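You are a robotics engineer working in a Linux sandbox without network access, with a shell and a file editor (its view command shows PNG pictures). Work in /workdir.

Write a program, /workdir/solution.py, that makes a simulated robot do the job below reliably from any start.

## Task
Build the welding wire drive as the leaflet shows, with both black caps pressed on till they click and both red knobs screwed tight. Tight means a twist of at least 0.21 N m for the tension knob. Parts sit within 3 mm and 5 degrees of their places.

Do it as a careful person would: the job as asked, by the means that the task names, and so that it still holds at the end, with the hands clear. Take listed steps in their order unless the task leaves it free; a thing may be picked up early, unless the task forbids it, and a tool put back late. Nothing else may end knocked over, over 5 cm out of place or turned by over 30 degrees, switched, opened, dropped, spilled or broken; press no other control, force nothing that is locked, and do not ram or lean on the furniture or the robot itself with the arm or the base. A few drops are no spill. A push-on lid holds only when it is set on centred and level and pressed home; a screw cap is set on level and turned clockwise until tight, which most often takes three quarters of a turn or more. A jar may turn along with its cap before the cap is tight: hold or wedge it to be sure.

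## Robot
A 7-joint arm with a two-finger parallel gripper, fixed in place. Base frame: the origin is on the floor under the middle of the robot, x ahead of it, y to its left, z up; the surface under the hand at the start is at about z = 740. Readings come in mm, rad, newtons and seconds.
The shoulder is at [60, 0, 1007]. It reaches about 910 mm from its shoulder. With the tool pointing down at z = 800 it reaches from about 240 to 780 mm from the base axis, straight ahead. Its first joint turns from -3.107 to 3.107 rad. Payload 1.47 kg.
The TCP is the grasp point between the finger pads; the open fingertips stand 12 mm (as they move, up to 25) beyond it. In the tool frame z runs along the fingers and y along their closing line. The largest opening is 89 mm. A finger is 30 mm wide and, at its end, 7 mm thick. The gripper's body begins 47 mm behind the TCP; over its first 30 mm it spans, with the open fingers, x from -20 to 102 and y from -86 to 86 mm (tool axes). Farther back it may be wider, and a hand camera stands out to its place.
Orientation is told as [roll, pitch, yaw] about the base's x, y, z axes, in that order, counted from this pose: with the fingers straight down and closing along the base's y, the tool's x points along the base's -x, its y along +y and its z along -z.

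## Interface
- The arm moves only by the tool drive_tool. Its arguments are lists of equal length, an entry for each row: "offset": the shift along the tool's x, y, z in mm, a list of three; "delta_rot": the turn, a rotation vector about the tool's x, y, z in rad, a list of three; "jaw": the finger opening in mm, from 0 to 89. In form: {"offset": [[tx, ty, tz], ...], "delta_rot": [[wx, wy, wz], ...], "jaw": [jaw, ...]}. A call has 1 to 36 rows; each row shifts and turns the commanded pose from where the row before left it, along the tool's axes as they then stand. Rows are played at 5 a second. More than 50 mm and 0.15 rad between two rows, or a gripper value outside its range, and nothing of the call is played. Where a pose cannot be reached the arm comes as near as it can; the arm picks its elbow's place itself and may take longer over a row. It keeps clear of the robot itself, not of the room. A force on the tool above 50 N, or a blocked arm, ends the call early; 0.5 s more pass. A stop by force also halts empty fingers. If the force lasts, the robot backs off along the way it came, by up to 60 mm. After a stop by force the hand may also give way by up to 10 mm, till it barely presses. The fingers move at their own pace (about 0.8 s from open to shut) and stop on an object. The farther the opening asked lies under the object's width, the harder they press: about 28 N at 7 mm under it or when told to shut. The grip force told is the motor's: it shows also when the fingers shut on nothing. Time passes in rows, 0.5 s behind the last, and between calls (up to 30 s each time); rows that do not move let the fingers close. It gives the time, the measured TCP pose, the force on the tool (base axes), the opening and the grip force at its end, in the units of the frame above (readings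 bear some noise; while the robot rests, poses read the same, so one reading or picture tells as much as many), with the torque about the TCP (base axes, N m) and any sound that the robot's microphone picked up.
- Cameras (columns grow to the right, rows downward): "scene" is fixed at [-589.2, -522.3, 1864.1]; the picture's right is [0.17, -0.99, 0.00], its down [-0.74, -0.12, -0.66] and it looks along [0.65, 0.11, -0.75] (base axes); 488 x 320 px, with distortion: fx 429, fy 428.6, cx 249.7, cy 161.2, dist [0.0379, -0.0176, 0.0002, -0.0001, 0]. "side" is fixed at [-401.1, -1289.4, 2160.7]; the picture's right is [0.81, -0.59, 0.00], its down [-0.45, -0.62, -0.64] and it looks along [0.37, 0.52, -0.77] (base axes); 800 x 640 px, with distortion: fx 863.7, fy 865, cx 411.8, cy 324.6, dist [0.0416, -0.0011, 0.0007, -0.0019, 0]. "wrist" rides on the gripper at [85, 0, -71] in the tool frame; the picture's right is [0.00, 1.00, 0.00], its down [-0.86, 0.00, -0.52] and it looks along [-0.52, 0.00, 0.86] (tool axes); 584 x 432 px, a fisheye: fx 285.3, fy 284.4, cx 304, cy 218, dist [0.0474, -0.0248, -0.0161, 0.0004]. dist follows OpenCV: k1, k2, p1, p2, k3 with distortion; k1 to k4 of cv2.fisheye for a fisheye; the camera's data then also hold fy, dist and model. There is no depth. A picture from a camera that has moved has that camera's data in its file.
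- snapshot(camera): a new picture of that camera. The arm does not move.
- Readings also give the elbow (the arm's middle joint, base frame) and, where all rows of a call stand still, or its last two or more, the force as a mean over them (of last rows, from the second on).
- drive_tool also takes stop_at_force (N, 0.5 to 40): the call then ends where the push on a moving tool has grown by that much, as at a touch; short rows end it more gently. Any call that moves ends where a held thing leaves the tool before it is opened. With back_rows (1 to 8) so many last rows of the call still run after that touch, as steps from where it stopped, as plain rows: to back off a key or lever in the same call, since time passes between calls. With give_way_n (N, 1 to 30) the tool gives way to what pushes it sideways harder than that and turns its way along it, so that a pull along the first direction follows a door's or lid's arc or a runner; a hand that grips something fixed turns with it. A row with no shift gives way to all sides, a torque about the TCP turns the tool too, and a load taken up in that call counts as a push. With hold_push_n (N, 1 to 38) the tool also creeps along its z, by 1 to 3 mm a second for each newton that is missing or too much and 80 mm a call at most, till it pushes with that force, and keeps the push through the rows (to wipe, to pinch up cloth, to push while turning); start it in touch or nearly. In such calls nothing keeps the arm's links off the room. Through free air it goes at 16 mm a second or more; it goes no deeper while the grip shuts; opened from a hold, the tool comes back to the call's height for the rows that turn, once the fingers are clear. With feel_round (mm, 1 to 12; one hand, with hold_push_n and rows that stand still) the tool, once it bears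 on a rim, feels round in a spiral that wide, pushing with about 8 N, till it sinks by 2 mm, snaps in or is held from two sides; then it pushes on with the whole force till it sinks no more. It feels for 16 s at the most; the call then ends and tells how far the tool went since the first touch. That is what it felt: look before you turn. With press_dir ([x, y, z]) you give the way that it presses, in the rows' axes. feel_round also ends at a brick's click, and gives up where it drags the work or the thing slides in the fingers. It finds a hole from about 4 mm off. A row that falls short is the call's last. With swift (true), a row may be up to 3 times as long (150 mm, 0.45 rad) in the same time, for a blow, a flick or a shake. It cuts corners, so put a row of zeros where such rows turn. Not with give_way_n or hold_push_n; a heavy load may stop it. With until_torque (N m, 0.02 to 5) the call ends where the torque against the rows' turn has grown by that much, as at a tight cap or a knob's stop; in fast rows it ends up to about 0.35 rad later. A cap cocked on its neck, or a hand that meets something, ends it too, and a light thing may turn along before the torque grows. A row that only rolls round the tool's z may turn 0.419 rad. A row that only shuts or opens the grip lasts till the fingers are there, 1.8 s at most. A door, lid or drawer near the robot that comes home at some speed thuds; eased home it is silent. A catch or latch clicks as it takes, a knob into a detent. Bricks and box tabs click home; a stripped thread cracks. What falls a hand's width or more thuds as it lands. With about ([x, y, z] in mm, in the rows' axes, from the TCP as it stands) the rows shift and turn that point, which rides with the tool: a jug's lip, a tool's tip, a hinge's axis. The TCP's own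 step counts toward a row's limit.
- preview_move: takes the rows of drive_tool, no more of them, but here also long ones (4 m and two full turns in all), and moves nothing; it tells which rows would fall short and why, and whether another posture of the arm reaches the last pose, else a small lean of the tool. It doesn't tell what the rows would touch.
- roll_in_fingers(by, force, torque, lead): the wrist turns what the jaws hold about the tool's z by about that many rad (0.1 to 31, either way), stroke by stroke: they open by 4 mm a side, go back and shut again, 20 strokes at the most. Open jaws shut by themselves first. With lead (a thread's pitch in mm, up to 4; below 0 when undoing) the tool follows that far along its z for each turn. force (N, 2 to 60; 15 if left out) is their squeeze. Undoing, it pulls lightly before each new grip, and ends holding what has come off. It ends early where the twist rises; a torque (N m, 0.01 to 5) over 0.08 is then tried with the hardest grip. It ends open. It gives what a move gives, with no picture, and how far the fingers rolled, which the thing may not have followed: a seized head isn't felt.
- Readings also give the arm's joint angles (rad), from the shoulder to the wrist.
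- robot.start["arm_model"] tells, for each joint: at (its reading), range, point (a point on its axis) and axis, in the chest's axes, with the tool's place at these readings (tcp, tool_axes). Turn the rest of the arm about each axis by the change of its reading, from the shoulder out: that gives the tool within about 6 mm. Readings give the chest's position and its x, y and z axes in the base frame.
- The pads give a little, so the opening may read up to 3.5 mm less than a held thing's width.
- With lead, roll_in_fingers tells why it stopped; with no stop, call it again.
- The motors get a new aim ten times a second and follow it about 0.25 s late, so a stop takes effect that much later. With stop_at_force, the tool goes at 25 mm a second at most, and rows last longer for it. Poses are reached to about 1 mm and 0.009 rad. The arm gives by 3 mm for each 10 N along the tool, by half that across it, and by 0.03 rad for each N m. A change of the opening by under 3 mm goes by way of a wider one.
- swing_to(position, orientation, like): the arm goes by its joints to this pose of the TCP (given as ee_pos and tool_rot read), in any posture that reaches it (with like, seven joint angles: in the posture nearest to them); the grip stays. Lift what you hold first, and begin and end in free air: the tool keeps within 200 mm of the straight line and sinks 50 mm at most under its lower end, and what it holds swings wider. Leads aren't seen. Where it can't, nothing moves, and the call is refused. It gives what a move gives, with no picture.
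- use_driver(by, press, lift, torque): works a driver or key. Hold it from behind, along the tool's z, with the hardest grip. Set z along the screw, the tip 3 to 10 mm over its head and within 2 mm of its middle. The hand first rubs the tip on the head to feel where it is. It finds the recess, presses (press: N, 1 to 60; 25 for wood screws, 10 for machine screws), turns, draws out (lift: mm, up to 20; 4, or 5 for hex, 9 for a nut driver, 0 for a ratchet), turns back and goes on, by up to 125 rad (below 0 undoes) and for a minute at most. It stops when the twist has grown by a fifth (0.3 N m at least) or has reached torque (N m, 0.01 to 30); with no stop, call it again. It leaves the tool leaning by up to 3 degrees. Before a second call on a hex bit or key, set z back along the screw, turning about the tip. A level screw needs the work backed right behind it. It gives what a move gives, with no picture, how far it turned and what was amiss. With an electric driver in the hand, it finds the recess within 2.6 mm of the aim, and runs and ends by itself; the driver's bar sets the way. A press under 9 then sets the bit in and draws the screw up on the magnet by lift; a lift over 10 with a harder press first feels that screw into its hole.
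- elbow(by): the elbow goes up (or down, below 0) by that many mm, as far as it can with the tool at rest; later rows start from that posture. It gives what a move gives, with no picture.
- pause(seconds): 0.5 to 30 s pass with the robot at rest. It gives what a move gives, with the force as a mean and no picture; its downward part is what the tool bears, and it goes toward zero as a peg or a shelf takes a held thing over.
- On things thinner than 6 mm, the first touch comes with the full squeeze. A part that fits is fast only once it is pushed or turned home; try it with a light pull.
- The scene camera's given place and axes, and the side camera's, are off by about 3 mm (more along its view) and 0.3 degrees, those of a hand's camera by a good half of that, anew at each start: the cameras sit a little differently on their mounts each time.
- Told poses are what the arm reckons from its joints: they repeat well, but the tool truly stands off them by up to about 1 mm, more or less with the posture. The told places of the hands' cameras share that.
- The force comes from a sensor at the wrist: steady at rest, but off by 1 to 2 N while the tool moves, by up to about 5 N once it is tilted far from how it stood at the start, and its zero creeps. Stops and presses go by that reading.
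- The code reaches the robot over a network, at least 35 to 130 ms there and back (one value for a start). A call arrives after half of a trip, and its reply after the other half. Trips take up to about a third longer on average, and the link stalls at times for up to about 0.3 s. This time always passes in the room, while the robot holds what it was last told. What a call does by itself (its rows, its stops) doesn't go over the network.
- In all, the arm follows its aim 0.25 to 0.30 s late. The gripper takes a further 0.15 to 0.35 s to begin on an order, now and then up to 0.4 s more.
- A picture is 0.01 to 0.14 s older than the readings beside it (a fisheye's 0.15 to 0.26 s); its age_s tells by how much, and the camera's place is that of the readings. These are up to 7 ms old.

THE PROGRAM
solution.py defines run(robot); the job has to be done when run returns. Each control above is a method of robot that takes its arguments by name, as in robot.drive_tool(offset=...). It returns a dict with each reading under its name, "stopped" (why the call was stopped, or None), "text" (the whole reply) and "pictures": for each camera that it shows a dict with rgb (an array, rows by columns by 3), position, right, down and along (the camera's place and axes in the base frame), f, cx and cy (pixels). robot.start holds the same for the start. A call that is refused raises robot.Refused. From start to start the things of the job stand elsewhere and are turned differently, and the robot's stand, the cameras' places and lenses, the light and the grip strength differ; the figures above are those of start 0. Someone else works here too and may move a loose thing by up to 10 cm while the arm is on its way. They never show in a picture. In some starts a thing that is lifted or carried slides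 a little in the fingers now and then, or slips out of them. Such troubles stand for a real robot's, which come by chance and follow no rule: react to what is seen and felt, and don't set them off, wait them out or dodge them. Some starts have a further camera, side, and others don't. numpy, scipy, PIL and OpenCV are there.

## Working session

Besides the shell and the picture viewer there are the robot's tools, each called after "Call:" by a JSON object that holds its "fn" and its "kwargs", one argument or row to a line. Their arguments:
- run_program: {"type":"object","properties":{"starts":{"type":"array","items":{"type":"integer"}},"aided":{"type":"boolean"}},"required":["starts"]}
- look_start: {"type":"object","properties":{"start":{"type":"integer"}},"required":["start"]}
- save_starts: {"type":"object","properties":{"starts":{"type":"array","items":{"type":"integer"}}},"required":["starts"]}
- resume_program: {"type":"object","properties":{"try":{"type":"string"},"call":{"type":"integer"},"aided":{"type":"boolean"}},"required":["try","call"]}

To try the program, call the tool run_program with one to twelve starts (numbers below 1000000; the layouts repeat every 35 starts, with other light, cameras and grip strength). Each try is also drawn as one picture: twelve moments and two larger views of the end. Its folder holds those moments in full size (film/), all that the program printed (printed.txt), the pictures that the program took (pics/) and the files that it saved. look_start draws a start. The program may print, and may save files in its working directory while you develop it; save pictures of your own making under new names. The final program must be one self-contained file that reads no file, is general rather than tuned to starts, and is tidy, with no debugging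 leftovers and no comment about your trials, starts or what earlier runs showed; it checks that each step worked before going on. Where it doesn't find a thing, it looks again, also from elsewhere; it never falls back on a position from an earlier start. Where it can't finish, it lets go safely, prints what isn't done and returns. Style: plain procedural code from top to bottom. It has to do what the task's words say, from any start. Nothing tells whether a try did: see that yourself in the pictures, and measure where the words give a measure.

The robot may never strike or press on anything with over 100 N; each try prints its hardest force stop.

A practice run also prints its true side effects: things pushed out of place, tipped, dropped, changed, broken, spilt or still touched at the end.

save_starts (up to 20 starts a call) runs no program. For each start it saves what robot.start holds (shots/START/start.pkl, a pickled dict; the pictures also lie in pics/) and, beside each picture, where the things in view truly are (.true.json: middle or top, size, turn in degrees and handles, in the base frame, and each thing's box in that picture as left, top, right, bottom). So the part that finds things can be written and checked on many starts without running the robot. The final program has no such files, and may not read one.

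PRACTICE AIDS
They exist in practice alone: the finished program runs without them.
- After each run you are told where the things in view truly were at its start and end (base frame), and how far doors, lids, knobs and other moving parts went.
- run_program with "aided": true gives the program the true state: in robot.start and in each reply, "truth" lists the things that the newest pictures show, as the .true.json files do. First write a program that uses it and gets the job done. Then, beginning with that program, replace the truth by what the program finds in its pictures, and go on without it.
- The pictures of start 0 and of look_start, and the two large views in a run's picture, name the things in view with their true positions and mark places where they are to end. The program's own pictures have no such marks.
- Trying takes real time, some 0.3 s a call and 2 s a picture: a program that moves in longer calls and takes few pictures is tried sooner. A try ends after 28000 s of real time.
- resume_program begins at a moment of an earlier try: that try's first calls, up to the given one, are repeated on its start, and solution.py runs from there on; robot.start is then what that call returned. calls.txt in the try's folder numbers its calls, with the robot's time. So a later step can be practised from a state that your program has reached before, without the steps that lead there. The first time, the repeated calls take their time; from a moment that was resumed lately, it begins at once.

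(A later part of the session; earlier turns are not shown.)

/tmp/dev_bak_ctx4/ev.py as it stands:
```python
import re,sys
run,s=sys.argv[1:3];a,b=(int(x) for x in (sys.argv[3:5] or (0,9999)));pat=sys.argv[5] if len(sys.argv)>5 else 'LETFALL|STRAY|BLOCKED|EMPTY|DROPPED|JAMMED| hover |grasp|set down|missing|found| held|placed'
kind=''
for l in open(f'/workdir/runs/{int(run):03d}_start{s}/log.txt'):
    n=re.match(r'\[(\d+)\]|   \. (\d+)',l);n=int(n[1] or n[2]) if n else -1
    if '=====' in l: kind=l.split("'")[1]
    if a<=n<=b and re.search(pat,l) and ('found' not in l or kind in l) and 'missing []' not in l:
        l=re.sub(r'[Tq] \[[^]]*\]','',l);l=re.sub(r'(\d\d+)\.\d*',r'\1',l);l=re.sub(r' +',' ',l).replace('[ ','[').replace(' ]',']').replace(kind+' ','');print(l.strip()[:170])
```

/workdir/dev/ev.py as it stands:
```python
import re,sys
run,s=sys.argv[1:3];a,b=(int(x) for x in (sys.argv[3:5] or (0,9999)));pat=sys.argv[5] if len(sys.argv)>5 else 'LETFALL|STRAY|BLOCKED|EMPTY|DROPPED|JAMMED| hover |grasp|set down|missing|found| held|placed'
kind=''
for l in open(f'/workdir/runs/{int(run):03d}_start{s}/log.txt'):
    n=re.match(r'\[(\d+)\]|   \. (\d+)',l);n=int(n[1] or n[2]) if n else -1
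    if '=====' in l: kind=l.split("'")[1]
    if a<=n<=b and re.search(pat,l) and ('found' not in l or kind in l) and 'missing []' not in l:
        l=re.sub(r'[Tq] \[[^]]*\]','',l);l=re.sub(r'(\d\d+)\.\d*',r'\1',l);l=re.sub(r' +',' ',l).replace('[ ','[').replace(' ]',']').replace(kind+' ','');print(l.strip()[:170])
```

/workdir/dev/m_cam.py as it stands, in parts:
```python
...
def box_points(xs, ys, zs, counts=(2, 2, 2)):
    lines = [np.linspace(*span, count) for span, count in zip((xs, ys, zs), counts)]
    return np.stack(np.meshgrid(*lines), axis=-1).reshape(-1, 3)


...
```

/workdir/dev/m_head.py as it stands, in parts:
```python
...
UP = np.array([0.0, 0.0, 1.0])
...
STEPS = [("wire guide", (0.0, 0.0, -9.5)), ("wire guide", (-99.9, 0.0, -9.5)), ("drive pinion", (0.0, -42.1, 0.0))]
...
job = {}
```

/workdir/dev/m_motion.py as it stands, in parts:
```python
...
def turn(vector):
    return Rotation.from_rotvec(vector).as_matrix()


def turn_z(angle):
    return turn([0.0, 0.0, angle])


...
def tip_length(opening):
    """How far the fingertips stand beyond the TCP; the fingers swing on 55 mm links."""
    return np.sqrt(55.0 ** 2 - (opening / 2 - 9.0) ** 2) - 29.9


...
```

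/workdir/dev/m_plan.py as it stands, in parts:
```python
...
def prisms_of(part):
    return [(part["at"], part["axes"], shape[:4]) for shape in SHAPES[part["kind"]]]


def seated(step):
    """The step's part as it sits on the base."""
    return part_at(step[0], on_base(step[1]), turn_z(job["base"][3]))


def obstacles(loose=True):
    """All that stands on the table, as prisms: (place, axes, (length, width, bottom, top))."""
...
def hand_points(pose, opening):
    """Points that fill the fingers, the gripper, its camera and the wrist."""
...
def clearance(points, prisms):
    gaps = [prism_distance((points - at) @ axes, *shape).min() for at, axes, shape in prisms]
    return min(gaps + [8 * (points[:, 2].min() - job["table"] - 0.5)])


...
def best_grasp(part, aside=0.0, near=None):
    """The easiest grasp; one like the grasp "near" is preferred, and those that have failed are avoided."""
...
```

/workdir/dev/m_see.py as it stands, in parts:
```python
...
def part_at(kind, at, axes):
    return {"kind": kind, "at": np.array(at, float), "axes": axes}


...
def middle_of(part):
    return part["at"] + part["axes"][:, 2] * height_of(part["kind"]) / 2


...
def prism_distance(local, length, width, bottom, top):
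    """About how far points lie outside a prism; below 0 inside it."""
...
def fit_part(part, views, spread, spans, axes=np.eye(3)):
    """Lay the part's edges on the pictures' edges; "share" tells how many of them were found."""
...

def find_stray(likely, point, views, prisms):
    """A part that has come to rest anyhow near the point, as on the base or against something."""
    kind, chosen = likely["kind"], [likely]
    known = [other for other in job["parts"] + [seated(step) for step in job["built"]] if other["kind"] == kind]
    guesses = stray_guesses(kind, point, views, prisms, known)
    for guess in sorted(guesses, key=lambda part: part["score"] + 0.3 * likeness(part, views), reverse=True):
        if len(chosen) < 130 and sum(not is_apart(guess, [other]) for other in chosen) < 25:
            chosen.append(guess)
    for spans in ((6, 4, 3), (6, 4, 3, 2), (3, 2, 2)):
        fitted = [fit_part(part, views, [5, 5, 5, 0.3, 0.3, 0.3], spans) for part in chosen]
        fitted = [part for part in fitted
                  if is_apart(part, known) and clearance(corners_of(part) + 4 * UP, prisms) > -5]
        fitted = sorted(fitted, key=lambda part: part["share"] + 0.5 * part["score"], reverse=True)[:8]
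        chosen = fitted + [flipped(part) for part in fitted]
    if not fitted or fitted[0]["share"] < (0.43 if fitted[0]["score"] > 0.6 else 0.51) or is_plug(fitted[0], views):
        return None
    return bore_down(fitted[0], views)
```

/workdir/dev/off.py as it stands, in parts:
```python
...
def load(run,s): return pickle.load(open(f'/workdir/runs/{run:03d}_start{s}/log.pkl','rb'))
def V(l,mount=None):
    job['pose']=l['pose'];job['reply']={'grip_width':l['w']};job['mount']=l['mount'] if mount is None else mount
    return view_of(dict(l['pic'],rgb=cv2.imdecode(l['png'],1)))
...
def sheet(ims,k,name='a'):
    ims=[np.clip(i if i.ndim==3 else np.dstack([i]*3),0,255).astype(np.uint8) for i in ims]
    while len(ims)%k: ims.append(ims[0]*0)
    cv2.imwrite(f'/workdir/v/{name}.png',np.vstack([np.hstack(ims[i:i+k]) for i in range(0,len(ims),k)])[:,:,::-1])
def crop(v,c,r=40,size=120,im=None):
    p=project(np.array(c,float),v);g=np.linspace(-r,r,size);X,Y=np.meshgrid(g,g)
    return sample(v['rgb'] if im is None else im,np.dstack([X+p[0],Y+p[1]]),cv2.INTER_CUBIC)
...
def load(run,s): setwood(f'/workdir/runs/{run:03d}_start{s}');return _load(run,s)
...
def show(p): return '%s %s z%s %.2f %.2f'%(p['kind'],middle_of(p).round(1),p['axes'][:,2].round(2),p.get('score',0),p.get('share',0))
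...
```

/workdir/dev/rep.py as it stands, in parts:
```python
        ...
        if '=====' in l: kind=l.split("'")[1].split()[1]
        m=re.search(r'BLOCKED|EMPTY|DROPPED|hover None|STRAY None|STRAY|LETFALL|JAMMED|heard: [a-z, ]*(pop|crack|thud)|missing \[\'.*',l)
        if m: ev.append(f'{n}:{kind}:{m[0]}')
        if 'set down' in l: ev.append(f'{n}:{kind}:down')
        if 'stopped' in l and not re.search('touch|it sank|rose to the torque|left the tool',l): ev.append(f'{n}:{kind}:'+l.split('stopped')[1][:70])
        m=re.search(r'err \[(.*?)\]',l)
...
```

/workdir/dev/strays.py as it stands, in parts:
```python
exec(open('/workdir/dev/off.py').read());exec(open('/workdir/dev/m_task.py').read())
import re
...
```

Call:
{"fn": "run_program", "kwargs": {
  "starts": [2021,2022,2023,2024,2025,2026,2027,2028,2029,2030],
  "aided": true
}}

```text
start 2021: the program ran to its end; ended at 1451 s after 583 calls; force stops 0; side effects: none; picture: runs/029_start2021/film.png
truly, at the start (base frame, mm): wire drive base middle [567.0, 238.0, 783.0], turned -44.0 degrees; drive pinion middle [523.0, 455.0, 752.0], turned -177.0 degrees; wire guide middle [445.0, 549.0, 757.0], turned -93.0 degrees; roll gear middle [326.0, 255.0, 752.0], turned 70.0 degrees; feed roll middle [397.0, 341.0, 747.0], turned -14.0 degrees; pressure arm middle [872.0, -43.0, 752.0], turned -25.0 degrees; wire guide middle [385.0, 557.0, 757.0], turned 22.0 degrees; roll gear middle [266.0, 491.0, 752.0], turned -171.0 degrees; feed roll middle [306.0, 391.0, 747.0], turned -62.0 degrees; pressure arm middle [438.0, 107.0, 752.0], turned -77.0 degrees; roll cap middle [749.0, 124.0, 748.0], turned 17.0 degrees; tension knob middle [661.0, 62.0, 752.0], turned 68.0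 degrees; roll cap middle [732.0, -49.0, 748.0], turned -145.0 degrees; tension knob middle [525.0, 21.0, 752.0], turned -28.0 degrees
truly, at the end (base frame, mm): wire drive base middle [567.0, 238.0, 783.0], turned -44.0 degrees; drive pinion middle [511.0, 197.0, 788.0], turned 162.0 degrees; wire guide middle [469.0, 298.0, 784.0], turned -44.0 degrees; roll gear middle [559.0, 182.0, 788.0], turned 48.0 degrees; feed roll middle [559.0, 181.0, 793.0], turned -161.0 degrees; pressure arm middle [872.0, -43.0, 752.0], turned -25.0 degrees; wire guide middle [541.0, 229.0, 785.0], turned -44.0 degrees; roll gear middle [494.0, 244.0, 788.0], turned 144.0 degrees; feed roll middle [494.0, 244.0, 793.0], turned -47.0 degrees; pressure arm middle [438.0, 107.0, 752.0], turned -77.0 degrees; roll cap middle [532.0, 210.0, 796.0], turned 51.0 degrees; tension knob middle [661.0, 62.0, 752.0], turned 68.0 degrees; roll cap middle [494.0, 245.0, 810.0], turned -111.0 degrees; tension knob middle [525.0, 21.0, 752.0], turned -28.0 degrees
Not fitted: roll cap, pressure arm, pressure arm, tension knob, tension knob

start 2022: the program ran to its end; ended at 1873 s after 661 calls; force stops 0; side effects: none; picture: runs/029_start2022/film.png
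truly, at the start (base frame, mm): wire drive base middle [392.0, 416.0, 783.0], turned -43.0 degrees; drive pinion middle [324.0, 668.0, 752.0], turned -18.0 degrees; wire guide middle [72.0, 509.0, 757.0], turned -178.0 degrees; roll gear middle [276.0, 298.0, 752.0], turned -108.0 degrees; feed roll middle [123.0, 444.0, 747.0], turned -166.0 degrees; pressure arm middle [518.0, 182.0, 752.0], turned -64.0 degrees; wire guide middle [228.0, 378.0, 757.0], turned 171.0 degrees; roll gear middle [106.0, 591.0, 752.0], turned -60.0 degrees; feed roll middle [-8.0, 627.0, 747.0], turned -140.0 degrees; pressure arm middle [704.0, 182.0, 752.0], turned -155.0 degrees; roll cap middle [335.0, 236.0, 748.0], turned -19.0 degrees; tension knob middle [596.0, 260.0, 752.0], turned -62.0 degrees; roll cap middle [413.0, 141.0, 748.0], turned -17.0 degrees; tension knob middle [633.0, 311.0, 752.0], turned 167.0 degrees; green plug middle [678.0, -76.0, 749.0], turned 45.0 degrees; red plug middle [729.0, -25.0, 749.0], turned 45.0 degrees
truly, at the end (base frame, mm): wire drive base middle [392.0, 416.0, 783.0], turned -43.0 degrees; drive pinion middle [337.0, 374.0, 788.0], turned -159.0 degrees; wire guide middle [366.0, 405.0, 784.0], turned 137.0 degrees; roll gear middle [319.0, 421.0, 788.0], turned -65.0 degrees; feed roll middle [384.0, 359.0, 793.0], turned 170.0 degrees; pressure arm middle [347.0, 451.0, 800.0], turned 137.0 degrees; wire guide middle [292.0, 474.0, 784.0], turned 137.0 degrees; roll gear middle [385.0, 359.0, 788.0], turned -95.0 degrees; feed roll middle [319.0, 421.0, 793.0], turned 153.0 degrees; pressure arm middle [413.0, 390.0, 800.0], turned -43.0 degrees; roll cap middle [319.0, 421.0, 810.0], turned 13.0 degrees; tension knob middle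 [323.0, 473.0, 824.0], turned -51.0 degrees; roll cap middle [385.0, 360.0, 810.0], turned -56.0 degrees; tension knob middle [436.0, 368.0, 824.0], turned 64.0 degrees; leaflet middle [639.0, 576.0, 873.0], turned -37.0 degrees
The wire drive is built: caps clicked, knobs tight.

start 2023: the program ran to its end; ended at 952 s after 441 calls; force stops 0; side effects: drive arm on the floor; picture: runs/029_start2023/film.png
truly, at the start (base frame, mm): wire drive base middle [452.0, 292.0, 783.0], turned -42.0 degrees; drive pinion middle [425.0, 642.0, 752.0], turned -139.0 degrees; wire guide middle [215.0, 342.0, 757.0], turned -1.0 degrees; roll gear middle [256.0, 424.0, 752.0], turned -62.0 degrees; feed roll middle [303.0, 191.0, 747.0], turned -168.0 degrees; pressure arm middle [592.0, 70.0, 752.0], turned 90.0 degrees; wire guide middle [393.0, 482.0, 757.0], turned 53.0 degrees; roll gear middle [74.0, 501.0, 752.0], turned -23.0 degrees; feed roll middle [135.0, 401.0, 747.0], turned -30.0 degrees; pressure arm middle [433.0, 66.0, 752.0], turned 108.0 degrees; roll cap middle [649.0, 156.0, 748.0], turned 105.0 degrees; tension knob middle [746.0, 75.0, 752.0], turned -85.0 degrees; roll cap middle [554.0, -42.0, 748.0], turned 134.0 degrees; tension knob middle [596.0, -82.0, 752.0], turned -2.0 degrees
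truly, at the end (base frame, mm): wire drive base middle [452.0, 292.0, 783.0], turned -42.0 degrees; drive pinion middle [396.0, 249.0, 788.0], turned -143.0 degrees; wire guide middle [351.0, 348.0, 784.0], turned -42.0 degrees; roll gear middle [378.0, 296.0, 788.0], turned -85.0 degrees; feed roll middle [377.0, 295.0, 793.0], turned -178.0 degrees; pressure arm middle [591.0, 166.0, 12.0], turned 124.0 degrees; wire guide middle [425.0, 281.0, 784.0], turned -42.0 degrees; roll gear middle [445.0, 235.0, 788.0], turned -105.0 degrees; feed roll middle [445.0, 235.0, 793.0], turned -47.0 degrees; pressure arm middle [406.0, 326.0, 800.0], turned 137.0 degrees; roll cap middle [444.0, 235.0, 810.0], turned 43.0 degrees; tension knob middle [746.0, 75.0, 752.0], turned -85.0 degrees; roll cap middle [378.0, 296.0, 810.0], turned -178.0 degrees; tension knob middle [596.0, -82.0, 752.0], turned -2.0 degrees; leaflet middle [682.0, 397.0, 873.0], turned -44.0 degrees
Not fitted: pressure arm, tension knob, tension knob

start 2024: the program ran to its end; ended at 3128 s after 1201 calls; force stops 0; side effects: none; picture: runs/029_start2024/film.png
truly, at the start (base frame, mm): wire drive base middle [400.0, -486.0, 783.0], turned -131.0 degrees; drive pinion middle [584.0, -188.0, 752.0], turned 51.0 degrees; wire guide middle [601.0, -401.0, 757.0], turned 64.0 degrees; roll gear middle [481.0, -239.0, 752.0], turned 120.0 degrees; feed roll middle [393.0, -205.0, 747.0], turned -147.0 degrees; pressure arm middle [172.0, -608.0, 752.0], turned 123.0 degrees; wire guide middle [290.0, -308.0, 757.0], turned 1.0 degrees; roll gear middle [716.0, -156.0, 752.0], turned 110.0 degrees; feed roll middle [772.0, -339.0, 747.0], turned -126.0 degrees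; pressure arm middle [243.0, -412.0, 752.0], turned 23.0 degrees; roll cap middle [297.0, -696.0, 748.0], turned 142.0 degrees; tension knob middle [203.0, -802.0, 752.0], turned -117.0 degrees; roll cap middle [123.0, -534.0, 748.0], turned 54.0 degrees; tension knob middle [175.0, -466.0, 752.0], turned 166.0 degrees
truly, at the end (base frame, mm): wire drive base middle [400.0, -486.0, 783.0], turned -131.0 degrees; drive pinion middle [356.0, -432.0, 788.0], turned 19.0 degrees; wire guide middle [452.0, -383.0, 784.0], turned 49.0 degrees; roll gear middle [343.0, -481.0, 788.0], turned 64.0 degrees; feed roll middle [343.0, -481.0, 793.0], turned -144.0 degrees; pressure arm middle [432.0, -438.0, 800.0], turned 49.0 degrees; wire guide middle [388.0, -460.0, 784.0], turned 49.0 degrees; roll gear middle [402.0, -412.0, 788.0], turned 48.0 degrees; feed roll middle [402.0, -411.0, 793.0], turned -169.0 degrees; pressure arm middle [374.0, -507.0, 800.0], turned -131.0 degrees; roll cap middle [402.0, -412.0, 810.0], turned 165.0 degrees; tension knob middle [454.0, -414.0, 824.0], turned -131.0 degrees; roll cap middle [343.0, -480.0, 811.0], turned 38.0 degrees; tension knob middle [353.0, -531.0, 824.0], turned -72.0 degrees
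The wire drive is built: caps clicked, knobs tight.

start 2025: the program ran to its end; ended at 2197 s after 798 calls; force stops 0; side effects: none; picture: runs/029_start2025/film.png
truly, at the start (base frame, mm): wire drive base middle [588.0, -37.0, 783.0], turned -94.0 degrees; drive pinion middle [677.0, 264.0, 752.0], turned -102.0 degrees; wire guide middle [533.0, 155.0, 757.0], turned 111.0 degrees; roll gear middle [402.0, 165.0, 752.0], turned 32.0 degrees; feed roll middle [387.0, 326.0, 747.0], turned 33.0 degrees; pressure arm middle [434.0, -245.0, 752.0], turned -179.0 degrees; wire guide middle [398.0, 14.0, 757.0], turned 53.0 degrees; roll gear middle [489.0, 406.0, 752.0], turned 79.0 degrees; feed roll middle [509.0, 243.0, 747.0], turned 16.0 degrees; pressure arm middle [427.0, -388.0, 752.0], turned -94.0 degrees; roll cap middle [438.0, -154.0, 748.0], turned 169.0 degrees; tension knob middle [503.0, -309.0, 752.0], turned 179.0 degrees; roll cap middle [635.0, -368.0, 748.0], turned 12.0 degrees; tension knob middle [569.0, -287.0, 752.0], turned 174.0 degrees
truly, at the end (base frame, mm): wire drive base middle [588.0, -37.0, 783.0], turned -94.0 degrees; drive pinion middle [521.0, -19.0, 788.0], turned -96.0 degrees; wire guide middle [562.0, -22.0, 784.0], turned 86.0 degrees; roll gear middle [546.0, 24.0, 788.0], turned 10.0 degrees; feed roll middle [539.0, -66.0, 793.0], turned -9.0 degrees; pressure arm middle [587.0, 21.0, 800.0], turned -94.0 degrees; wire guide middle [570.0, 78.0, 784.0], turned 86.0 degrees; roll gear middle [539.0, -66.0, 788.0], turned -138.0 degrees; feed roll middle [546.0, 24.0, 793.0], turned -41.0 degrees; pressure arm middle [579.0, -69.0, 800.0], turned -94.0 degrees; roll cap middle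 [546.0, 24.0, 810.0], turned -170.0 degrees; tension knob middle [577.0, -101.0, 824.0], turned -178.0 degrees; roll cap middle [539.0, -66.0, 810.0], turned -20.0 degrees; tension knob middle [589.0, 53.0, 824.0], turned -98.0 degrees; leaflet middle [864.0, 26.0, 873.0], turned -103.0 degrees
The wire drive is built: caps clicked, knobs tight.

start 2026: the program ran to its end; ended at 1490 s after 596 calls; force stops 0; side effects: none; picture: runs/029_start2026/film.png
truly, at the start (base frame, mm): wire drive base middle [457.0, 475.0, 783.0], turned -46.0 degrees; drive pinion middle [244.0, 799.0, 752.0], turned -45.0 degrees; wire guide middle [212.0, 474.0, 757.0], turned -154.0 degrees; roll gear middle [254.0, 393.0, 752.0], turned 91.0 degrees; feed roll middle [6.0, 644.0, 747.0], turned -115.0 degrees; pressure arm middle [756.0, 305.0, 752.0], turned 74.0 degrees; wire guide middle [134.0, 488.0, 757.0], turned -53.0 degrees; roll gear middle [162.0, 689.0, 752.0], turned 43.0 degrees; feed roll middle [99.0, 622.0, 747.0], turned 16.0 degrees; pressure arm middle [742.0, 171.0, 752.0], turned -59.0 degrees; roll cap middle [544.0, 294.0, 748.0], turned -107.0 degrees; tension knob middle [563.0, 159.0, 752.0], turned -175.0 degrees; roll cap middle [443.0, 264.0, 748.0], turned 122.0 degrees; tension knob middle [512.0, 198.0, 752.0], turned 125.0 degrees
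truly, at the end (base frame, mm): wire drive base middle [457.0, 475.0, 783.0], turned -46.0 degrees; drive pinion middle [399.0, 436.0, 788.0], turned -43.0 degrees; wire guide middle [360.0, 538.0, 784.0], turned 134.0 degrees; roll gear middle [383.0, 484.0, 788.0], turned -138.0 degrees; feed roll middle [383.0, 484.0, 793.0], turned 151.0 degrees; pressure arm middle [756.0, 305.0, 752.0], turned 74.0 degrees; wire guide middle [430.0, 466.0, 784.0], turned -46.0 degrees; roll gear middle [446.0, 419.0, 788.0], turned -45.0 degrees; feed roll middle [446.0, 419.0, 793.0], turned -9.0 degrees; pressure arm middle [742.0, 171.0, 752.0], turned -59.0 degrees; roll cap middle [383.0, 484.0, 810.0], turned -142.0 degrees; tension knob middle [563.0, 159.0, 752.0], turned -175.0 degrees; roll cap middle [408.0, 460.0, 800.0], turned -63.0 degrees; tension knob middle [512.0, 198.0, 752.0], turned 125.0 degrees; leaflet middle [591.0, 650.0, 873.0], turned -46.0 degrees
Not fitted: roll cap, pressure arm, pressure arm, tension knob, tension knob

start 2027: the program ran to its end; ended at 2150 s after 791 calls; force stops 0; side effects: none; picture: runs/029_start2027/film.png
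truly, at the start (base frame, mm): wire drive base middle [377.0, 386.0, 783.0], turned 145.0 degrees; drive pinion middle [130.0, 375.0, 752.0], turned 147.0 degrees; wire guide middle [-8.0, 506.0, 757.0], turned -144.0 degrees; roll gear middle [323.0, 740.0, 752.0], turned 103.0 degrees; feed roll middle [208.0, 257.0, 747.0], turned -27.0 degrees; pressure arm middle [497.0, 155.0, 752.0], turned -20.0 degrees; wire guide middle [111.0, 450.0, 757.0], turned 80.0 degrees; roll gear middle [37.0, 712.0, 752.0], turned 138.0 degrees; feed roll middle [151.0, 523.0, 747.0], turned 82.0 degrees; pressure arm middle [699.0, 277.0, 752.0], turned -166.0 degrees; roll cap middle [618.0, 318.0, 748.0], turned 35.0 degrees; tension knob middle [618.0, 228.0, 752.0], turned 25.0 degrees; roll cap middle [393.0, 133.0, 748.0], turned 168.0 degrees; tension knob middle [322.0, 187.0, 752.0], turned 17.0 degrees
truly, at the end (base frame, mm): wire drive base middle [377.0, 385.0, 783.0], turned 145.0 degrees; drive pinion middle [427.0, 433.0, 788.0], turned -114.0 degrees; wire guide middle [402.0, 399.0, 784.0], turned 145.0 degrees; roll gear middle [377.0, 442.0, 788.0], turned 83.0 degrees; feed roll middle [450.0, 390.0, 793.0], turned 72.0 degrees; pressure arm middle [427.0, 356.0, 800.0], turned -36.0 degrees; wire guide middle [484.0, 341.0, 784.0], turned -36.0 degrees; roll gear middle [451.0, 390.0, 788.0], turned 90.0 degrees; feed roll middle [377.0, 442.0, 793.0], turned 110.0 degrees; pressure arm middle [353.0, 408.0, 800.0], turned 145.0 degrees; roll cap middle [377.0, 442.0, 810.0], turned -173.0 degrees; tension knob middle [328.0, 427.0, 824.0], turned 37.0 degrees; roll cap middle [451.0, 390.0, 810.0], turned -169.0 degrees; tension knob middle [453.0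, 338.0, 824.0], turned 13.0 degrees; leaflet middle [558.0, 571.0, 873.0], turned -46.0 degrees
The wire drive is built: caps clicked, knobs tight.

start 2028: the program ran to its end; ended at 1750 s after 592 calls; force stops 0; side effects: none; picture: runs/029_start2028/film.png
truly, at the start (base frame, mm): wire drive base middle [650.0, 65.0, 783.0], turned -94.0 degrees; drive pinion middle [494.0, 367.0, 752.0], turned -56.0 degrees; wire guide middle [432.0, 424.0, 757.0], turned 33.0 degrees; roll gear middle [474.0, 143.0, 752.0], turned -144.0 degrees; feed roll middle [402.0, 242.0, 747.0], turned -59.0 degrees; pressure arm middle [578.0, -253.0, 752.0], turned 64.0 degrees; wire guide middle [482.0, 281.0, 757.0], turned -20.0 degrees; roll gear middle [770.0, 508.0, 752.0], turned 153.0 degrees; feed roll middle [554.0, 256.0, 747.0], turned 25.0 degrees; pressure arm middle [459.0, -41.0, 752.0], turned 48.0 degrees; roll cap middle [592.0, -134.0, 748.0], turned -90.0 degrees; tension knob middle [743.0, -251.0, 752.0], turned 146.0 degrees; roll cap middle [447.0, -293.0, 748.0], turned -66.0 degrees; tension knob middle [466.0, -182.0, 752.0], turned -114.0 degrees; green plug middle [476.0, -483.0, 749.0], turned 0.0 degrees; red plug middle [548.0, -483.0, 749.0], turned 0.0 degrees
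truly, at the end (base frame, mm): wire drive base middle [650.0, 65.0, 783.0], turned -94.0 degrees; drive pinion middle [582.0, 82.0, 788.0], turned -88.0 degrees; wire guide middle [631.0, 180.0, 784.0], turned -94.0 degrees; roll gear middle [601.0, 36.0, 788.0], turned -175.0 degrees; feed roll middle [600.0, 36.0, 793.0], turned -86.0 degrees; pressure arm middle [643.0, 33.0, 800.0], turned 86.0 degrees; wire guide middle [625.0, 79.0, 784.0], turned -94.0 degrees; roll gear middle [607.0, 126.0, 788.0], turned 161.0 degrees; feed roll middle [607.0, 126.0, 793.0], turned -62.0 degrees; pressure arm middle [648.0, 123.0, 800.0], turned 86.0 degrees; roll cap middle [601.0, 36.0, 811.0], turned -175.0 degrees; tension knob middle [650.0, 155.0, 824.0], turned -113.0 degrees; roll cap middle [607.0, 126.0, 810.0], turned -15.0 degrees; tension knob middle [640.0, 1.0, 824.0], turned 24.0 degrees
The wire drive is built: caps clicked, knobs tight.

start 2029: the program ran to its end; ended at 1369 s after 478 calls; force stops 0; side effects: none; picture: runs/029_start2029/film.png
truly, at the start (base frame, mm): wire drive base middle [368.0, -354.0, 783.0], turned -137.0 degrees; drive pinion middle [279.0, -216.0, 752.0], turned -162.0 degrees; wire guide middle [580.0, -299.0, 757.0], turned -38.0 degrees; roll gear middle [604.0, -37.0, 752.0], turned -119.0 degrees; feed roll middle [685.0, -207.0, 747.0], turned -179.0 degrees; pressure arm middle [215.0, -267.0, 752.0], turned -66.0 degrees; wire guide middle [347.0, -158.0, 757.0], turned -94.0 degrees; roll gear middle [509.0, -104.0, 752.0], turned -101.0 degrees; feed roll middle [398.0, -43.0, 747.0], turned -108.0 degrees; pressure arm middle [216.0, -536.0, 752.0], turned 160.0 degrees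; roll cap middle [128.0, -629.0, 748.0], turned 159.0 degrees; tension knob middle [153.0, -402.0, 752.0], turned 51.0 degrees; roll cap middle [56.0, -482.0, 748.0], turned 24.0 degrees; tension knob middle [196.0, -715.0, 752.0], turned 129.0 degrees
truly, at the end (base frame, mm): wire drive base middle [368.0, -354.0, 783.0], turned -137.0 degrees; drive pinion middle [330.0, -296.0, 788.0], turned -169.0 degrees; wire guide middle [432.0, -258.0, 784.0], turned 43.0 degrees; roll gear middle [312.0, -342.0, 788.0], turned -166.0 degrees; feed roll middle [377.0, -280.0, 793.0], turned 124.0 degrees; pressure arm middle [341.0, -372.0, 800.0], turned -137.0 degrees; wire guide middle [359.0, -326.0, 784.0], turned -138.0 degrees; roll gear middle [378.0, -280.0, 788.0], turned -125.0 degrees; feed roll middle [312.0, -343.0, 793.0], turned 21.0 degrees; pressure arm middle [406.0, -310.0, 800.0], turned -136.0 degrees; roll cap middle [312.0, -342.0, 810.0], turned -46.0 degrees; tension knob middle [429.0, -288.0, 824.0], turned 65.0 degrees; roll cap middle [378.0, -280.0, 810.0], turned 73.0 degrees; tension knob middle [317.0, -394.0, 824.0], turned 129.0 degrees; leaflet middle [675.0, -462.0, 873.0], turned -144.0 degrees
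The wire drive is built: caps clicked, knobs tight.

start 2030: the program ran to its end; ended at 1479 s after 590 calls; force stops 0; side effects: drive gear on the floor; picture: runs/029_start2030/film.png
truly, at the start (base frame, mm): wire drive base middle [305.0, -475.0, 783.0], turned 43.0 degrees; drive pinion middle [412.0, -235.0, 752.0], turned 31.0 degrees; wire guide middle [493.0, -396.0, 757.0], turned -10.0 degrees; roll gear middle [295.0, -260.0, 752.0], turned -72.0 degrees; feed roll middle [415.0, -108.0, 747.0], turned 59.0 degrees; pressure arm middle [211.0, -310.0, 752.0], turned 136.0 degrees; wire guide middle [580.0, -194.0, 757.0], turned 29.0 degrees; roll gear middle [327.0, -168.0, 752.0], turned 47.0 degrees; feed roll middle [570.0, -333.0, 747.0], turned -129.0 degrees; pressure arm middle [25.0, -667.0, 752.0], turned 55.0 degrees; roll cap middle [152.0, -604.0, 748.0], turned -85.0 degrees; tension knob middle [58.0, -739.0, 752.0], turned 74.0 degrees; roll cap middle [81.0, -471.0, 748.0], turned -106.0 degrees; tension knob middle [34.0, -539.0, 752.0], turned 44.0 degrees
truly, at the end (base frame, mm): wire drive base middle [305.0, -475.0, 783.0], turned 43.0 degrees; drive pinion middle [343.0, -533.0, 788.0], turned 13.0 degrees; wire guide middle [314.0, -502.0, 784.0], turned 43.0 degrees; roll gear middle [295.0, -548.0, 788.0], turned -98.0 degrees; feed roll middle [415.0, -108.0, 747.0], turned 59.0 degrees; pressure arm middle [211.0, -310.0, 752.0], turned 136.0 degrees; wire guide middle [241.0, -570.0, 784.0], turned 43.0 degrees; roll gear middle [555.0, -107.0, 12.0], turned -176.0 degrees; feed roll middle [570.0, -333.0, 747.0], turned -129.0 degrees; pressure arm middle [25.0, -667.0, 752.0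], turned 55.0 degrees; roll cap middle [152.0, -604.0, 748.0], turned -85.0 degrees; tension knob middle [58.0, -739.0, 752.0], turned 74.0 degrees; roll cap middle [81.0, -471.0, 748.0], turned -106.0 degrees; tension knob middle [34.0, -539.0, 752.0], turned 44.0 degrees; leaflet middle [477.0, -682.0, 873.0], turned -143.0 degrees
Not fitted: roll gear, feed roll, feed roll, roll cap, roll cap, pressure arm, pressure arm, tension knob, tension knob
```

```bash
cd /workdir && python3 dev/final.py; for s in 2023 2030; do echo == $s; n=$(grep LETFALL runs/029_start$s/log.txt | tail -1 | sed 's/^\[\([0-9]*\)\].*/\1/'); python3 dev/ev.py 29 $s $((n-1)) 9999 'LETFALL|STRAY|BLOCKED|EMPTY|DROPPED|JAMMED| hover |\] grasp|set down|missing|found|heard' | head -16; done
```

```text
lines 1441 unused ['run']
== 2023
. 321 677 fly<tumble<build_step [539, 54, 863] F [-0.2, -0.2, -0.2] w 41 0.1 heard: thud, thud
[321] LETFALL tumble [539 54 863]
[342] missing ['pressure arm']
[350] STRAY None
[373] missing ['pressure arm']
[381] STRAY None
[402] missing ['pressure arm']
[410] STRAY None
[431] missing ['pressure arm']
[439] STRAY None
== 2030
[271] LETFALL tumble [487 -140 1080]
[294] found [295 -260 752] up [0. -0. 1.] sc 0.97 sh 0.86 TRUE [-0. -0. -0.6] tilt 0
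[294] missing ['roll gear']
[303] STRAY None
[303] grasp [295 -259 777 -0.84 0. 0.] 0.0 35 True
[306] hover [294 -259 752] up [0. 0. 1.] sc 0.99 sh 0.73 TRUE [0.3 -0.3 -0.5] tilt 0
[310] EMPTY
[334] found [298 -256 752] up [0. 0. 1.] sc 0.96 sh 0.74 TRUE [-1.1 -0.2 -0.7] tilt 0
[334] missing ['roll gear']
[345] STRAY None
[345] grasp [298 -256 777 -0.82 0. 0.] 0.0 35 True
[347] hover [297 -256 752] up [-0. -0. 1.] sc 0.99 sh 0.73 TRUE [-0.2 -0.2 -0.6] tilt 0
[378] missing ['roll gear']
[386] STRAY None
[409] missing ['roll gear']
[417] STRAY None
```

```bash
cd /workdir && for s in 2021 2026; do echo == $s; n=$(grep LETFALL runs/029_start$s/log.txt | tail -1 | sed 's/^\[\([0-9]*\)\].*/\1/'); python3 dev/ev.py 29 $s $((n-1)) 9999 'LETFALL|STRAY|BLOCKED|EMPTY|DROPPED|JAMMED| hover |\] grasp|set down|missing|found|heard' | head -16; done
```

```text
== 2021
[295] LETFALL carry [44 -21 94]
[313] missing ['roll cap']
[321] STRAY None
[339] missing ['roll cap']
[347] STRAY None
[369] missing ['roll cap']
[378] STRAY [533 205 801] up [-0.6 -0.3 0.7] sc 0.56 sh 0.59 TRUE [-1.8 0.7 -4.5] tilt 126
[378] grasp [533 205 829 -0.22 0. 0.] 32 39 False
[381] hover [533 205 801] up [-0.6 -0.3 0.7] sc 0.51 sh 0.58 TRUE [-1.5 0.6 -4.5] tilt 126
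[384] EMPTY
[403] missing ['roll cap']
[411] STRAY None
[428] missing ['roll cap']
[436] STRAY None
[458] missing ['roll cap']
[466] STRAY [531 207 796] up [-0. -0.8 -0.5] sc 0.52 sh 0.75 TRUE [0.2 -0.1 -0.4] tilt 126
== 2026
[434] LETFALL carry [-45 -20 94]
[456] found [544 294 748] up [-0. 0. 1.] sc 0.76 sh 0.93 TRUE [-0.6 -0.8 -0.1] tilt 0
[456] missing ['roll cap']
[467] STRAY None
[467] grasp [544 294 768 1.59 0. 0.] 0.52 39 True
[469] hover [545 295 748] up [0. -0. 1.] sc 0.91 sh 0.62 TRUE [-1.1 -1.5 -0.1] tilt 0
. 482 1186 press_cap<finish [384, 483, 842] F [0.4, -0.6, -1.1] w 0.0 21 heard: snap stopped in row 1: touch
[503] missing ['roll cap']
[511] STRAY None
[532] missing ['roll cap']
[540] STRAY None
[561] missing ['roll cap']
[569] STRAY None
[586] missing ['roll cap']
[594] STRAY None
```

```bash
cd /workdir && python3 dev/ev.py 29 2021 466 9999 'STRAY|BLOCKED|EMPTY|DROPPED|JAMMED| hover |\] grasp|set down' | head; grep -h heard runs/029_start2030/log.txt | sed 's/F \[.*q \[[^]]*\]//' | tail -3; python3 - <<'EOF'
exec(open('dev/off.py').read())
ims=[]
for s,n,c in ((2021,321,[532,210,796]),(2026,511,[408,460,800])):
    L=[l for l in load(29,s) if l['tag']=='look_around' and n-9<l['n']<=n]
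    ims+=[255*(np.clip(crop(V(l),c,60,240),0,255)/255)**.7 for l in L[-4:]]
sheet(ims,4)
EOF
```

```text
[466] STRAY [531 207 796] up [-0. -0.8 -0.5] sc 0.52 sh 0.75 TRUE [0.2 -0.1 -0.4] tilt 126
[466] grasp [530 206 834 0.49 0.31 -0.57] 52 33 False
[469] hover [531 207 796] up [-0. -0.8 -0.5] sc 0.63 sh 0.62 TRUE [0.8 -0.4 -0.4] tilt 126
[472] EMPTY
[500] STRAY None
[526] STRAY None
[556] STRAY None
[581] STRAY None
   . 269 677.9 fly<tumble<build_step [576.6, -168.2, 830.8]  heard: thud
```

View /workdir/v/a.png

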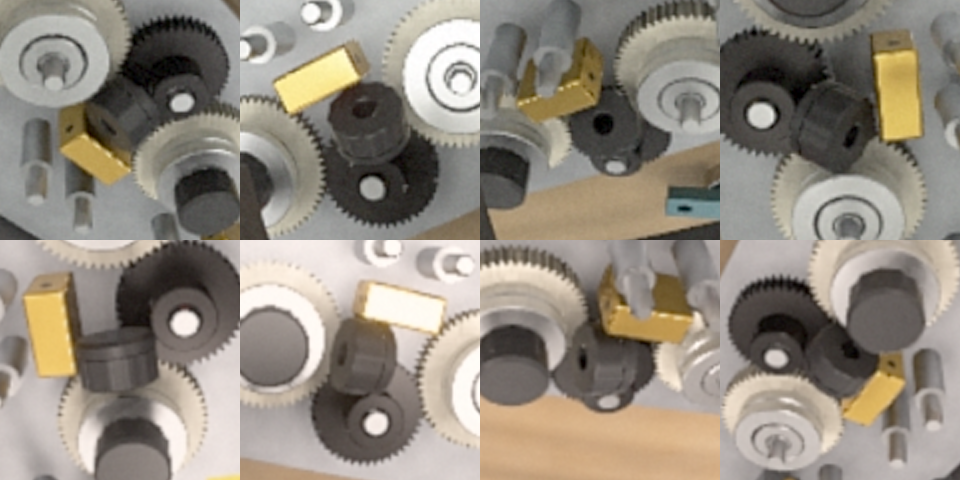

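```bash
cd /workdir && nproc && cat dev/strays.py; cat > dev/t41.py <<'EOF'
exec(open('/workdir/dev/off.py').read())
from multiprocessing import Pool
cv2.setNumThreads(1)
src=open('/workdir/dev/m_see.py').read();src=src[src.index('def find_stray'):]
exec(src.replace('    if not fitted or','    job["best"]=fitted[:1];job["g"]=guesses\n    if not fitted or'))
def one(a):
    s,n0,c,k=a;L=[l for l in load(29,s) if l['tag']=='look_around' and l['n']>n0][4*k:4*k+4]
    vs=[V(l) for l in L];job.update(base=L[0]['base'],table=L[0]['table'],built=STEPS[:8 if s==2021 or k else 7],parts=[],bystanders=[])
    pt=np.mean([v['at']+215*v['axes'][:,2] for v in vs],axis=0);c=np.array(c,float)
    p=find_stray(seated(STEPS[len(job['built'])]),pt,vs,obstacles())
    B=[]
    for i in range(40):
        ax=turn_z(2.4*i)@turn([np.arccos(1-2*i/39),0,0]);B.append(fit_part(part_at('roll cap',c-8*ax[:,2],ax),vs,[2,2,2,.3,.3,.3],(4,3,2,2)))
    b=max(B,key=lambda p:p['share']+.5*p['score'])
    near=[i for i,g in enumerate(job['g']) if np.linalg.norm(middle_of(g)-c)<5 and abs(g['axes'][:,2]@b['axes'][:,2])>.93]
    return '%d %d %s best %s | true %s rank %s'%(s,k,bool(p),show(job['best'][0])[9:],show(b)[9:],near[:2])
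with Pool(4) as P:
    for r in P.imap(one,[(2021,295,[532,210,796],k) for k in range(7)]+[(2026,434,[408,460,800],k) for k in range(5)]): print(r)
EOF
OMP_NUM_THREADS=1 python3 dev/t41.py
```

```text
2
exec(open('/workdir/dev/off.py').read());exec(open('/workdir/dev/m_task.py').read())
import re
C=[]
for d in sorted(glob.glob('runs/01[34]_*')):
    last=None
    for l in open(d+'/log.txt'):
        m=re.match(r'\[(\d+)\] ===== (.*) \d+$',l)
        if m: st=eval(m[2])
        m=re.match(r'\[(\d+)\] STRAY',l)
        if m and (st!=last or 'None' in l): C.append((d,int(m[1]),st));last=st
for d,n,st in C[int(sys.argv[1])::2]:
    L=pickle.load(open(d+'/log.pkl','rb'));A=[l for l in L if l['tag']=='look_around' and l['n']<=n][-4:];k=st[0];job.update(base=A[0]['base'],table=A[0]['table'],built=STEPS[:STEPS.index(st)],parts=[])
    note_bystanders([V(l,A[0]['mount']) for l in L[:20] if l['tag']=='sweep']);vs=[V(l) for l in A];pt=np.mean([v['at']+v['axes'][:,2]*(v['at'][2]-775)/-v['axes'][2,2] for v in vs],0)
    T=list({tuple(t['centre']):t for l in A for t in l['truth'] if t['name'] in GRIP_HEIGHTS}.values())
    job['parts']=[resting(t['name'],np.array(t['centre']),turn_z(np.radians(t['yaw'])),job['table']) for t in T if t['tilt']==0 and t['centre'][2]<760 and t['name']!=k]
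    T=[t for t in T if t['name']==k and all(np.linalg.norm(t['centre']-middle_of(seated(s)))>4 for s in job['built'])];near=[t for t in T if np.abs(t['centre']-pt).max()<125]
    p=find_stray(seated(st),pt,vs,obstacles())
    if p: t=min(T or [dict(centre=[0,0,0],tilt=0)],key=lambda t:np.linalg.norm(t['centre']-middle_of(p)));e=np.linalg.norm(t['centre']-middle_of(p));ti=np.degrees(np.arccos(p['axes'][2,2]));print('%s %.2f %.2f'%(k[-4:],p['score'],p['share'])+(' WRONG %s:%d e%.0f tilt %d/%d'%(d[5:],n,e,ti,t['tilt']) if e>5 or abs(ti-t['tilt'])>15 else ''),end='; ',flush=True)
    else: print(k[-4:],'MISS %s:%d %s'%(d[5:],n,near[0]['centre'][2]) if near else 'none',end='; ',flush=True)
2021 0 False best [532.8 206.6 799.1] z[0.59 0.18 0.79] 0.53 0.55 | true [532.1 207.9 796.4] z[0.74 0.21 0.64] 0.49 0.64 rank []
2021 1 True best [532.7 207.7 798.9] z[0.65 0.38 0.66] 0.56 0.59 | true [531.9 208.3 795.5] z[-0.21  0.58  0.78] 0.54 0.52 rank []
2021 2 True best [531.1 206.7 796.1] z[0.78 0.36 0.52] 0.53 0.66 | true [532.1 208.5 795.7] z[0.76 0.2  0.62] 0.50 0.58 rank [5]
2021 3 False best [533.3 201.9 803.8] z[ 0.01 -0.54  0.84] 0.56 0.53 | true [532.4 208.2 796.8] z[0.71 0.24 0.66] 0.48 0.56 rank []
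2021 4 True best [531.9 209.  799.1] z[-0.14  0.62  0.77] 0.57 0.54 | true [531.8 208.2 795.7] z[0.77 0.29 0.57] 0.52 0.60 rank []
2021 5 True best [531.8 207.1 796.4] z[0.75 0.4  0.53] 0.52 0.75 | true [531.5 207.8 795.7] z[-0.75 -0.39 -0.53] 0.48 0.66 rank [6]
2021 6 False best [532.5 210.7 799.2] z[0.33 0.1  0.94] 0.52 0.58 | true [531.9 210.1 795.9] z[ 0.37 -0.34  0.86] 0.51 0.58 rank []
2026 0 False best [402.7 458.5 806.2] z[-0.72 -0.27  0.63] 0.54 0.49 | true [407.5 460.3 797.9] z[-0.07  0.53  0.85] 0.53 0.48 rank []
2026 1 True best [409.3 459.9 799. ] z[ 0.7  -0.7  -0.16] 0.47 0.66 | true [408.7 460.4 800.7] z[-0.72  0.69  0.13] 0.50 0.53 rank [5, 6]
2026 2 False best [408.8 459.6 799.6] z[-0.71  0.68  0.17] 0.50 0.65 | true [409.5 459.3 800.4] z[-0.14  0.62  0.77] 0.49 0.49 rank [222]
2026 3 False best [469.9 426.8 812.4] z[0.1  0.37 0.92] 0.52 0.42 | true [408.9 460.6 799.3] z[ 0.77 -0.61 -0.18] 0.50 0.54 rank []
2026 4 False best [447.  420.  812.1] z[-0.02  0.05  1.  ] 0.66 0.42 | true [408.6 460.1 800.7] z[-0.71  0.69  0.12] 0.49 0.55 rank [13, 21]
```

```bash
cd /workdir && cat > dev/t42.py <<'EOF'
exec(open('/workdir/dev/off.py').read())
def bite(g):
    half,tip=g['width']/2-1,tip_length(g['width'])
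    pads=[box_points((-14,14),(y,y),(tip-25,tip-1),(15,1,13)) for y in (-half,half)]
    return min(max((prism_distance((pad-at)@axes,*shape)<0).sum() for at,axes,shape in prisms_of(g['held'])) for pad in pads)
for s,c,z in ((2021,[531.8,207.1,796.4],[.75,.4,.53]),(2026,[409,459.8,799.3],[.7,-.7,-.16])):
    l=load(29,s)[-2];job.update(base=l['base'],table=l['table'],built=STEPS[:8],parts=[],bystanders=[],pose=l['pose'])
    z=np.array(z)/np.linalg.norm(z);x=np.cross(z,UP);x/=np.linalg.norm(x);ax=np.c_[x,np.cross(z,x),z]
    p=dict(part_at('roll cap',c-8*z,ax),stray=True);print(s,(np.array(c)-job['base'][:3])@turn_z(job['base'][3]))
    g=best_grasp(p);print(' chosen',g['pose'],round(g['cost']),g['width'],'bite',bite(g))
    real=grasps_of
    for least in (1,6,14):
        grasps_of=lambda p,a:(g for g in real(p,a) if bite(g)>=least)
        g=best_grasp(p);print('  ',least,g['pose'],round(g['cost']),g['width'],round(g['opening']),'bite',bite(g),'room %.1f'%clearance(hand_points(g['pose'],g['opening']),obstacles()))
    grasps_of=real
EOF
python3 dev/t42.py; for s in 2021 2022 2024 2025 2026 2027 2028 2029; do echo $s $(grep -o -E 'LETFALL [a-z]|BLOCKED|EMPTY|DROPPED|JAMMED|set down|hover None|STRAY N?|placed|left the tool' runs/029_start$s/log.txt | sed 's/LETFALL t/T/;s/LETFALL c/C/;s/set down/d/;s/hover None/n/;s/placed/|/;s/STRAY N/x/;s/STRAY /s/;s/left the tool/!/;s/BLOCKED/B/;s/EMPTY/E/;s/DROPPED/D/;s/JAMMED/J/' | tr -d '\n'); done
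```

```text
2021 [  8.35 -20.67  21.21]
 chosen [529.18 205.7  826.62   0.49   0.09  -0.18] 39 25.9 bite 2
   1 [529.18 205.7  826.62   0.49   0.09  -0.18] 39 25.9 40 bite 2 room 1.7
   6 [533.22 207.86 828.07   0.49   0.24  -0.44] 49 25.9 40 bite 6 room 0.4
   14 [537.83 210.31 823.61   0.49   0.09  -0.18] 155 25.9 40 bite 14 room -2.3
2026 [-10.48 -19.74  23.51]
 chosen [409.77 459.03 833.24   2.36   0.46   0.46] 40 25.9 bite 0
   1 [409.   459.8  828.2   -0.79   0.     0.  ] 42 25.9 40 bite 4 room 2.4
   6 [405.37 463.43 826.83  -0.79  -0.25  -0.25] 51 25.9 40 bite 8 room 2.3
   14 [396.49 472.31 819.21  -0.79  -0.57  -0.57] 65 25.9 40 bite 15 room 0.2
2021 T|dd||T|T|T|||CxxsExxsExxxx
2022 |E|T|!DT|||Cxsd|Tsd|TsdD|!DT|d||Tdd|
2024 CsBsBsBsEsBsEsEsEsEsBsdd|Csd|T|T||d||Cdd|Tdd|Cs|Td|Td!Dd|dCdEdd!Ed|
2025 T|d|T|C|Tdsd||C|T|TdsEsd|C|dC|Cs|Tsd|
2026 T|TE|T|Csd|T!D|!DT|C|Cx|xxxx
2027 C||!DTd|T|T|Tsd|Csd|C|Eddsd|Cd|T!Dsd|||
2028 T|d||d|Cs||T|sd|Csddn|T|Tdd|Td|
2029 |Cd|T||||T||Tdd|C|dn||d|
```

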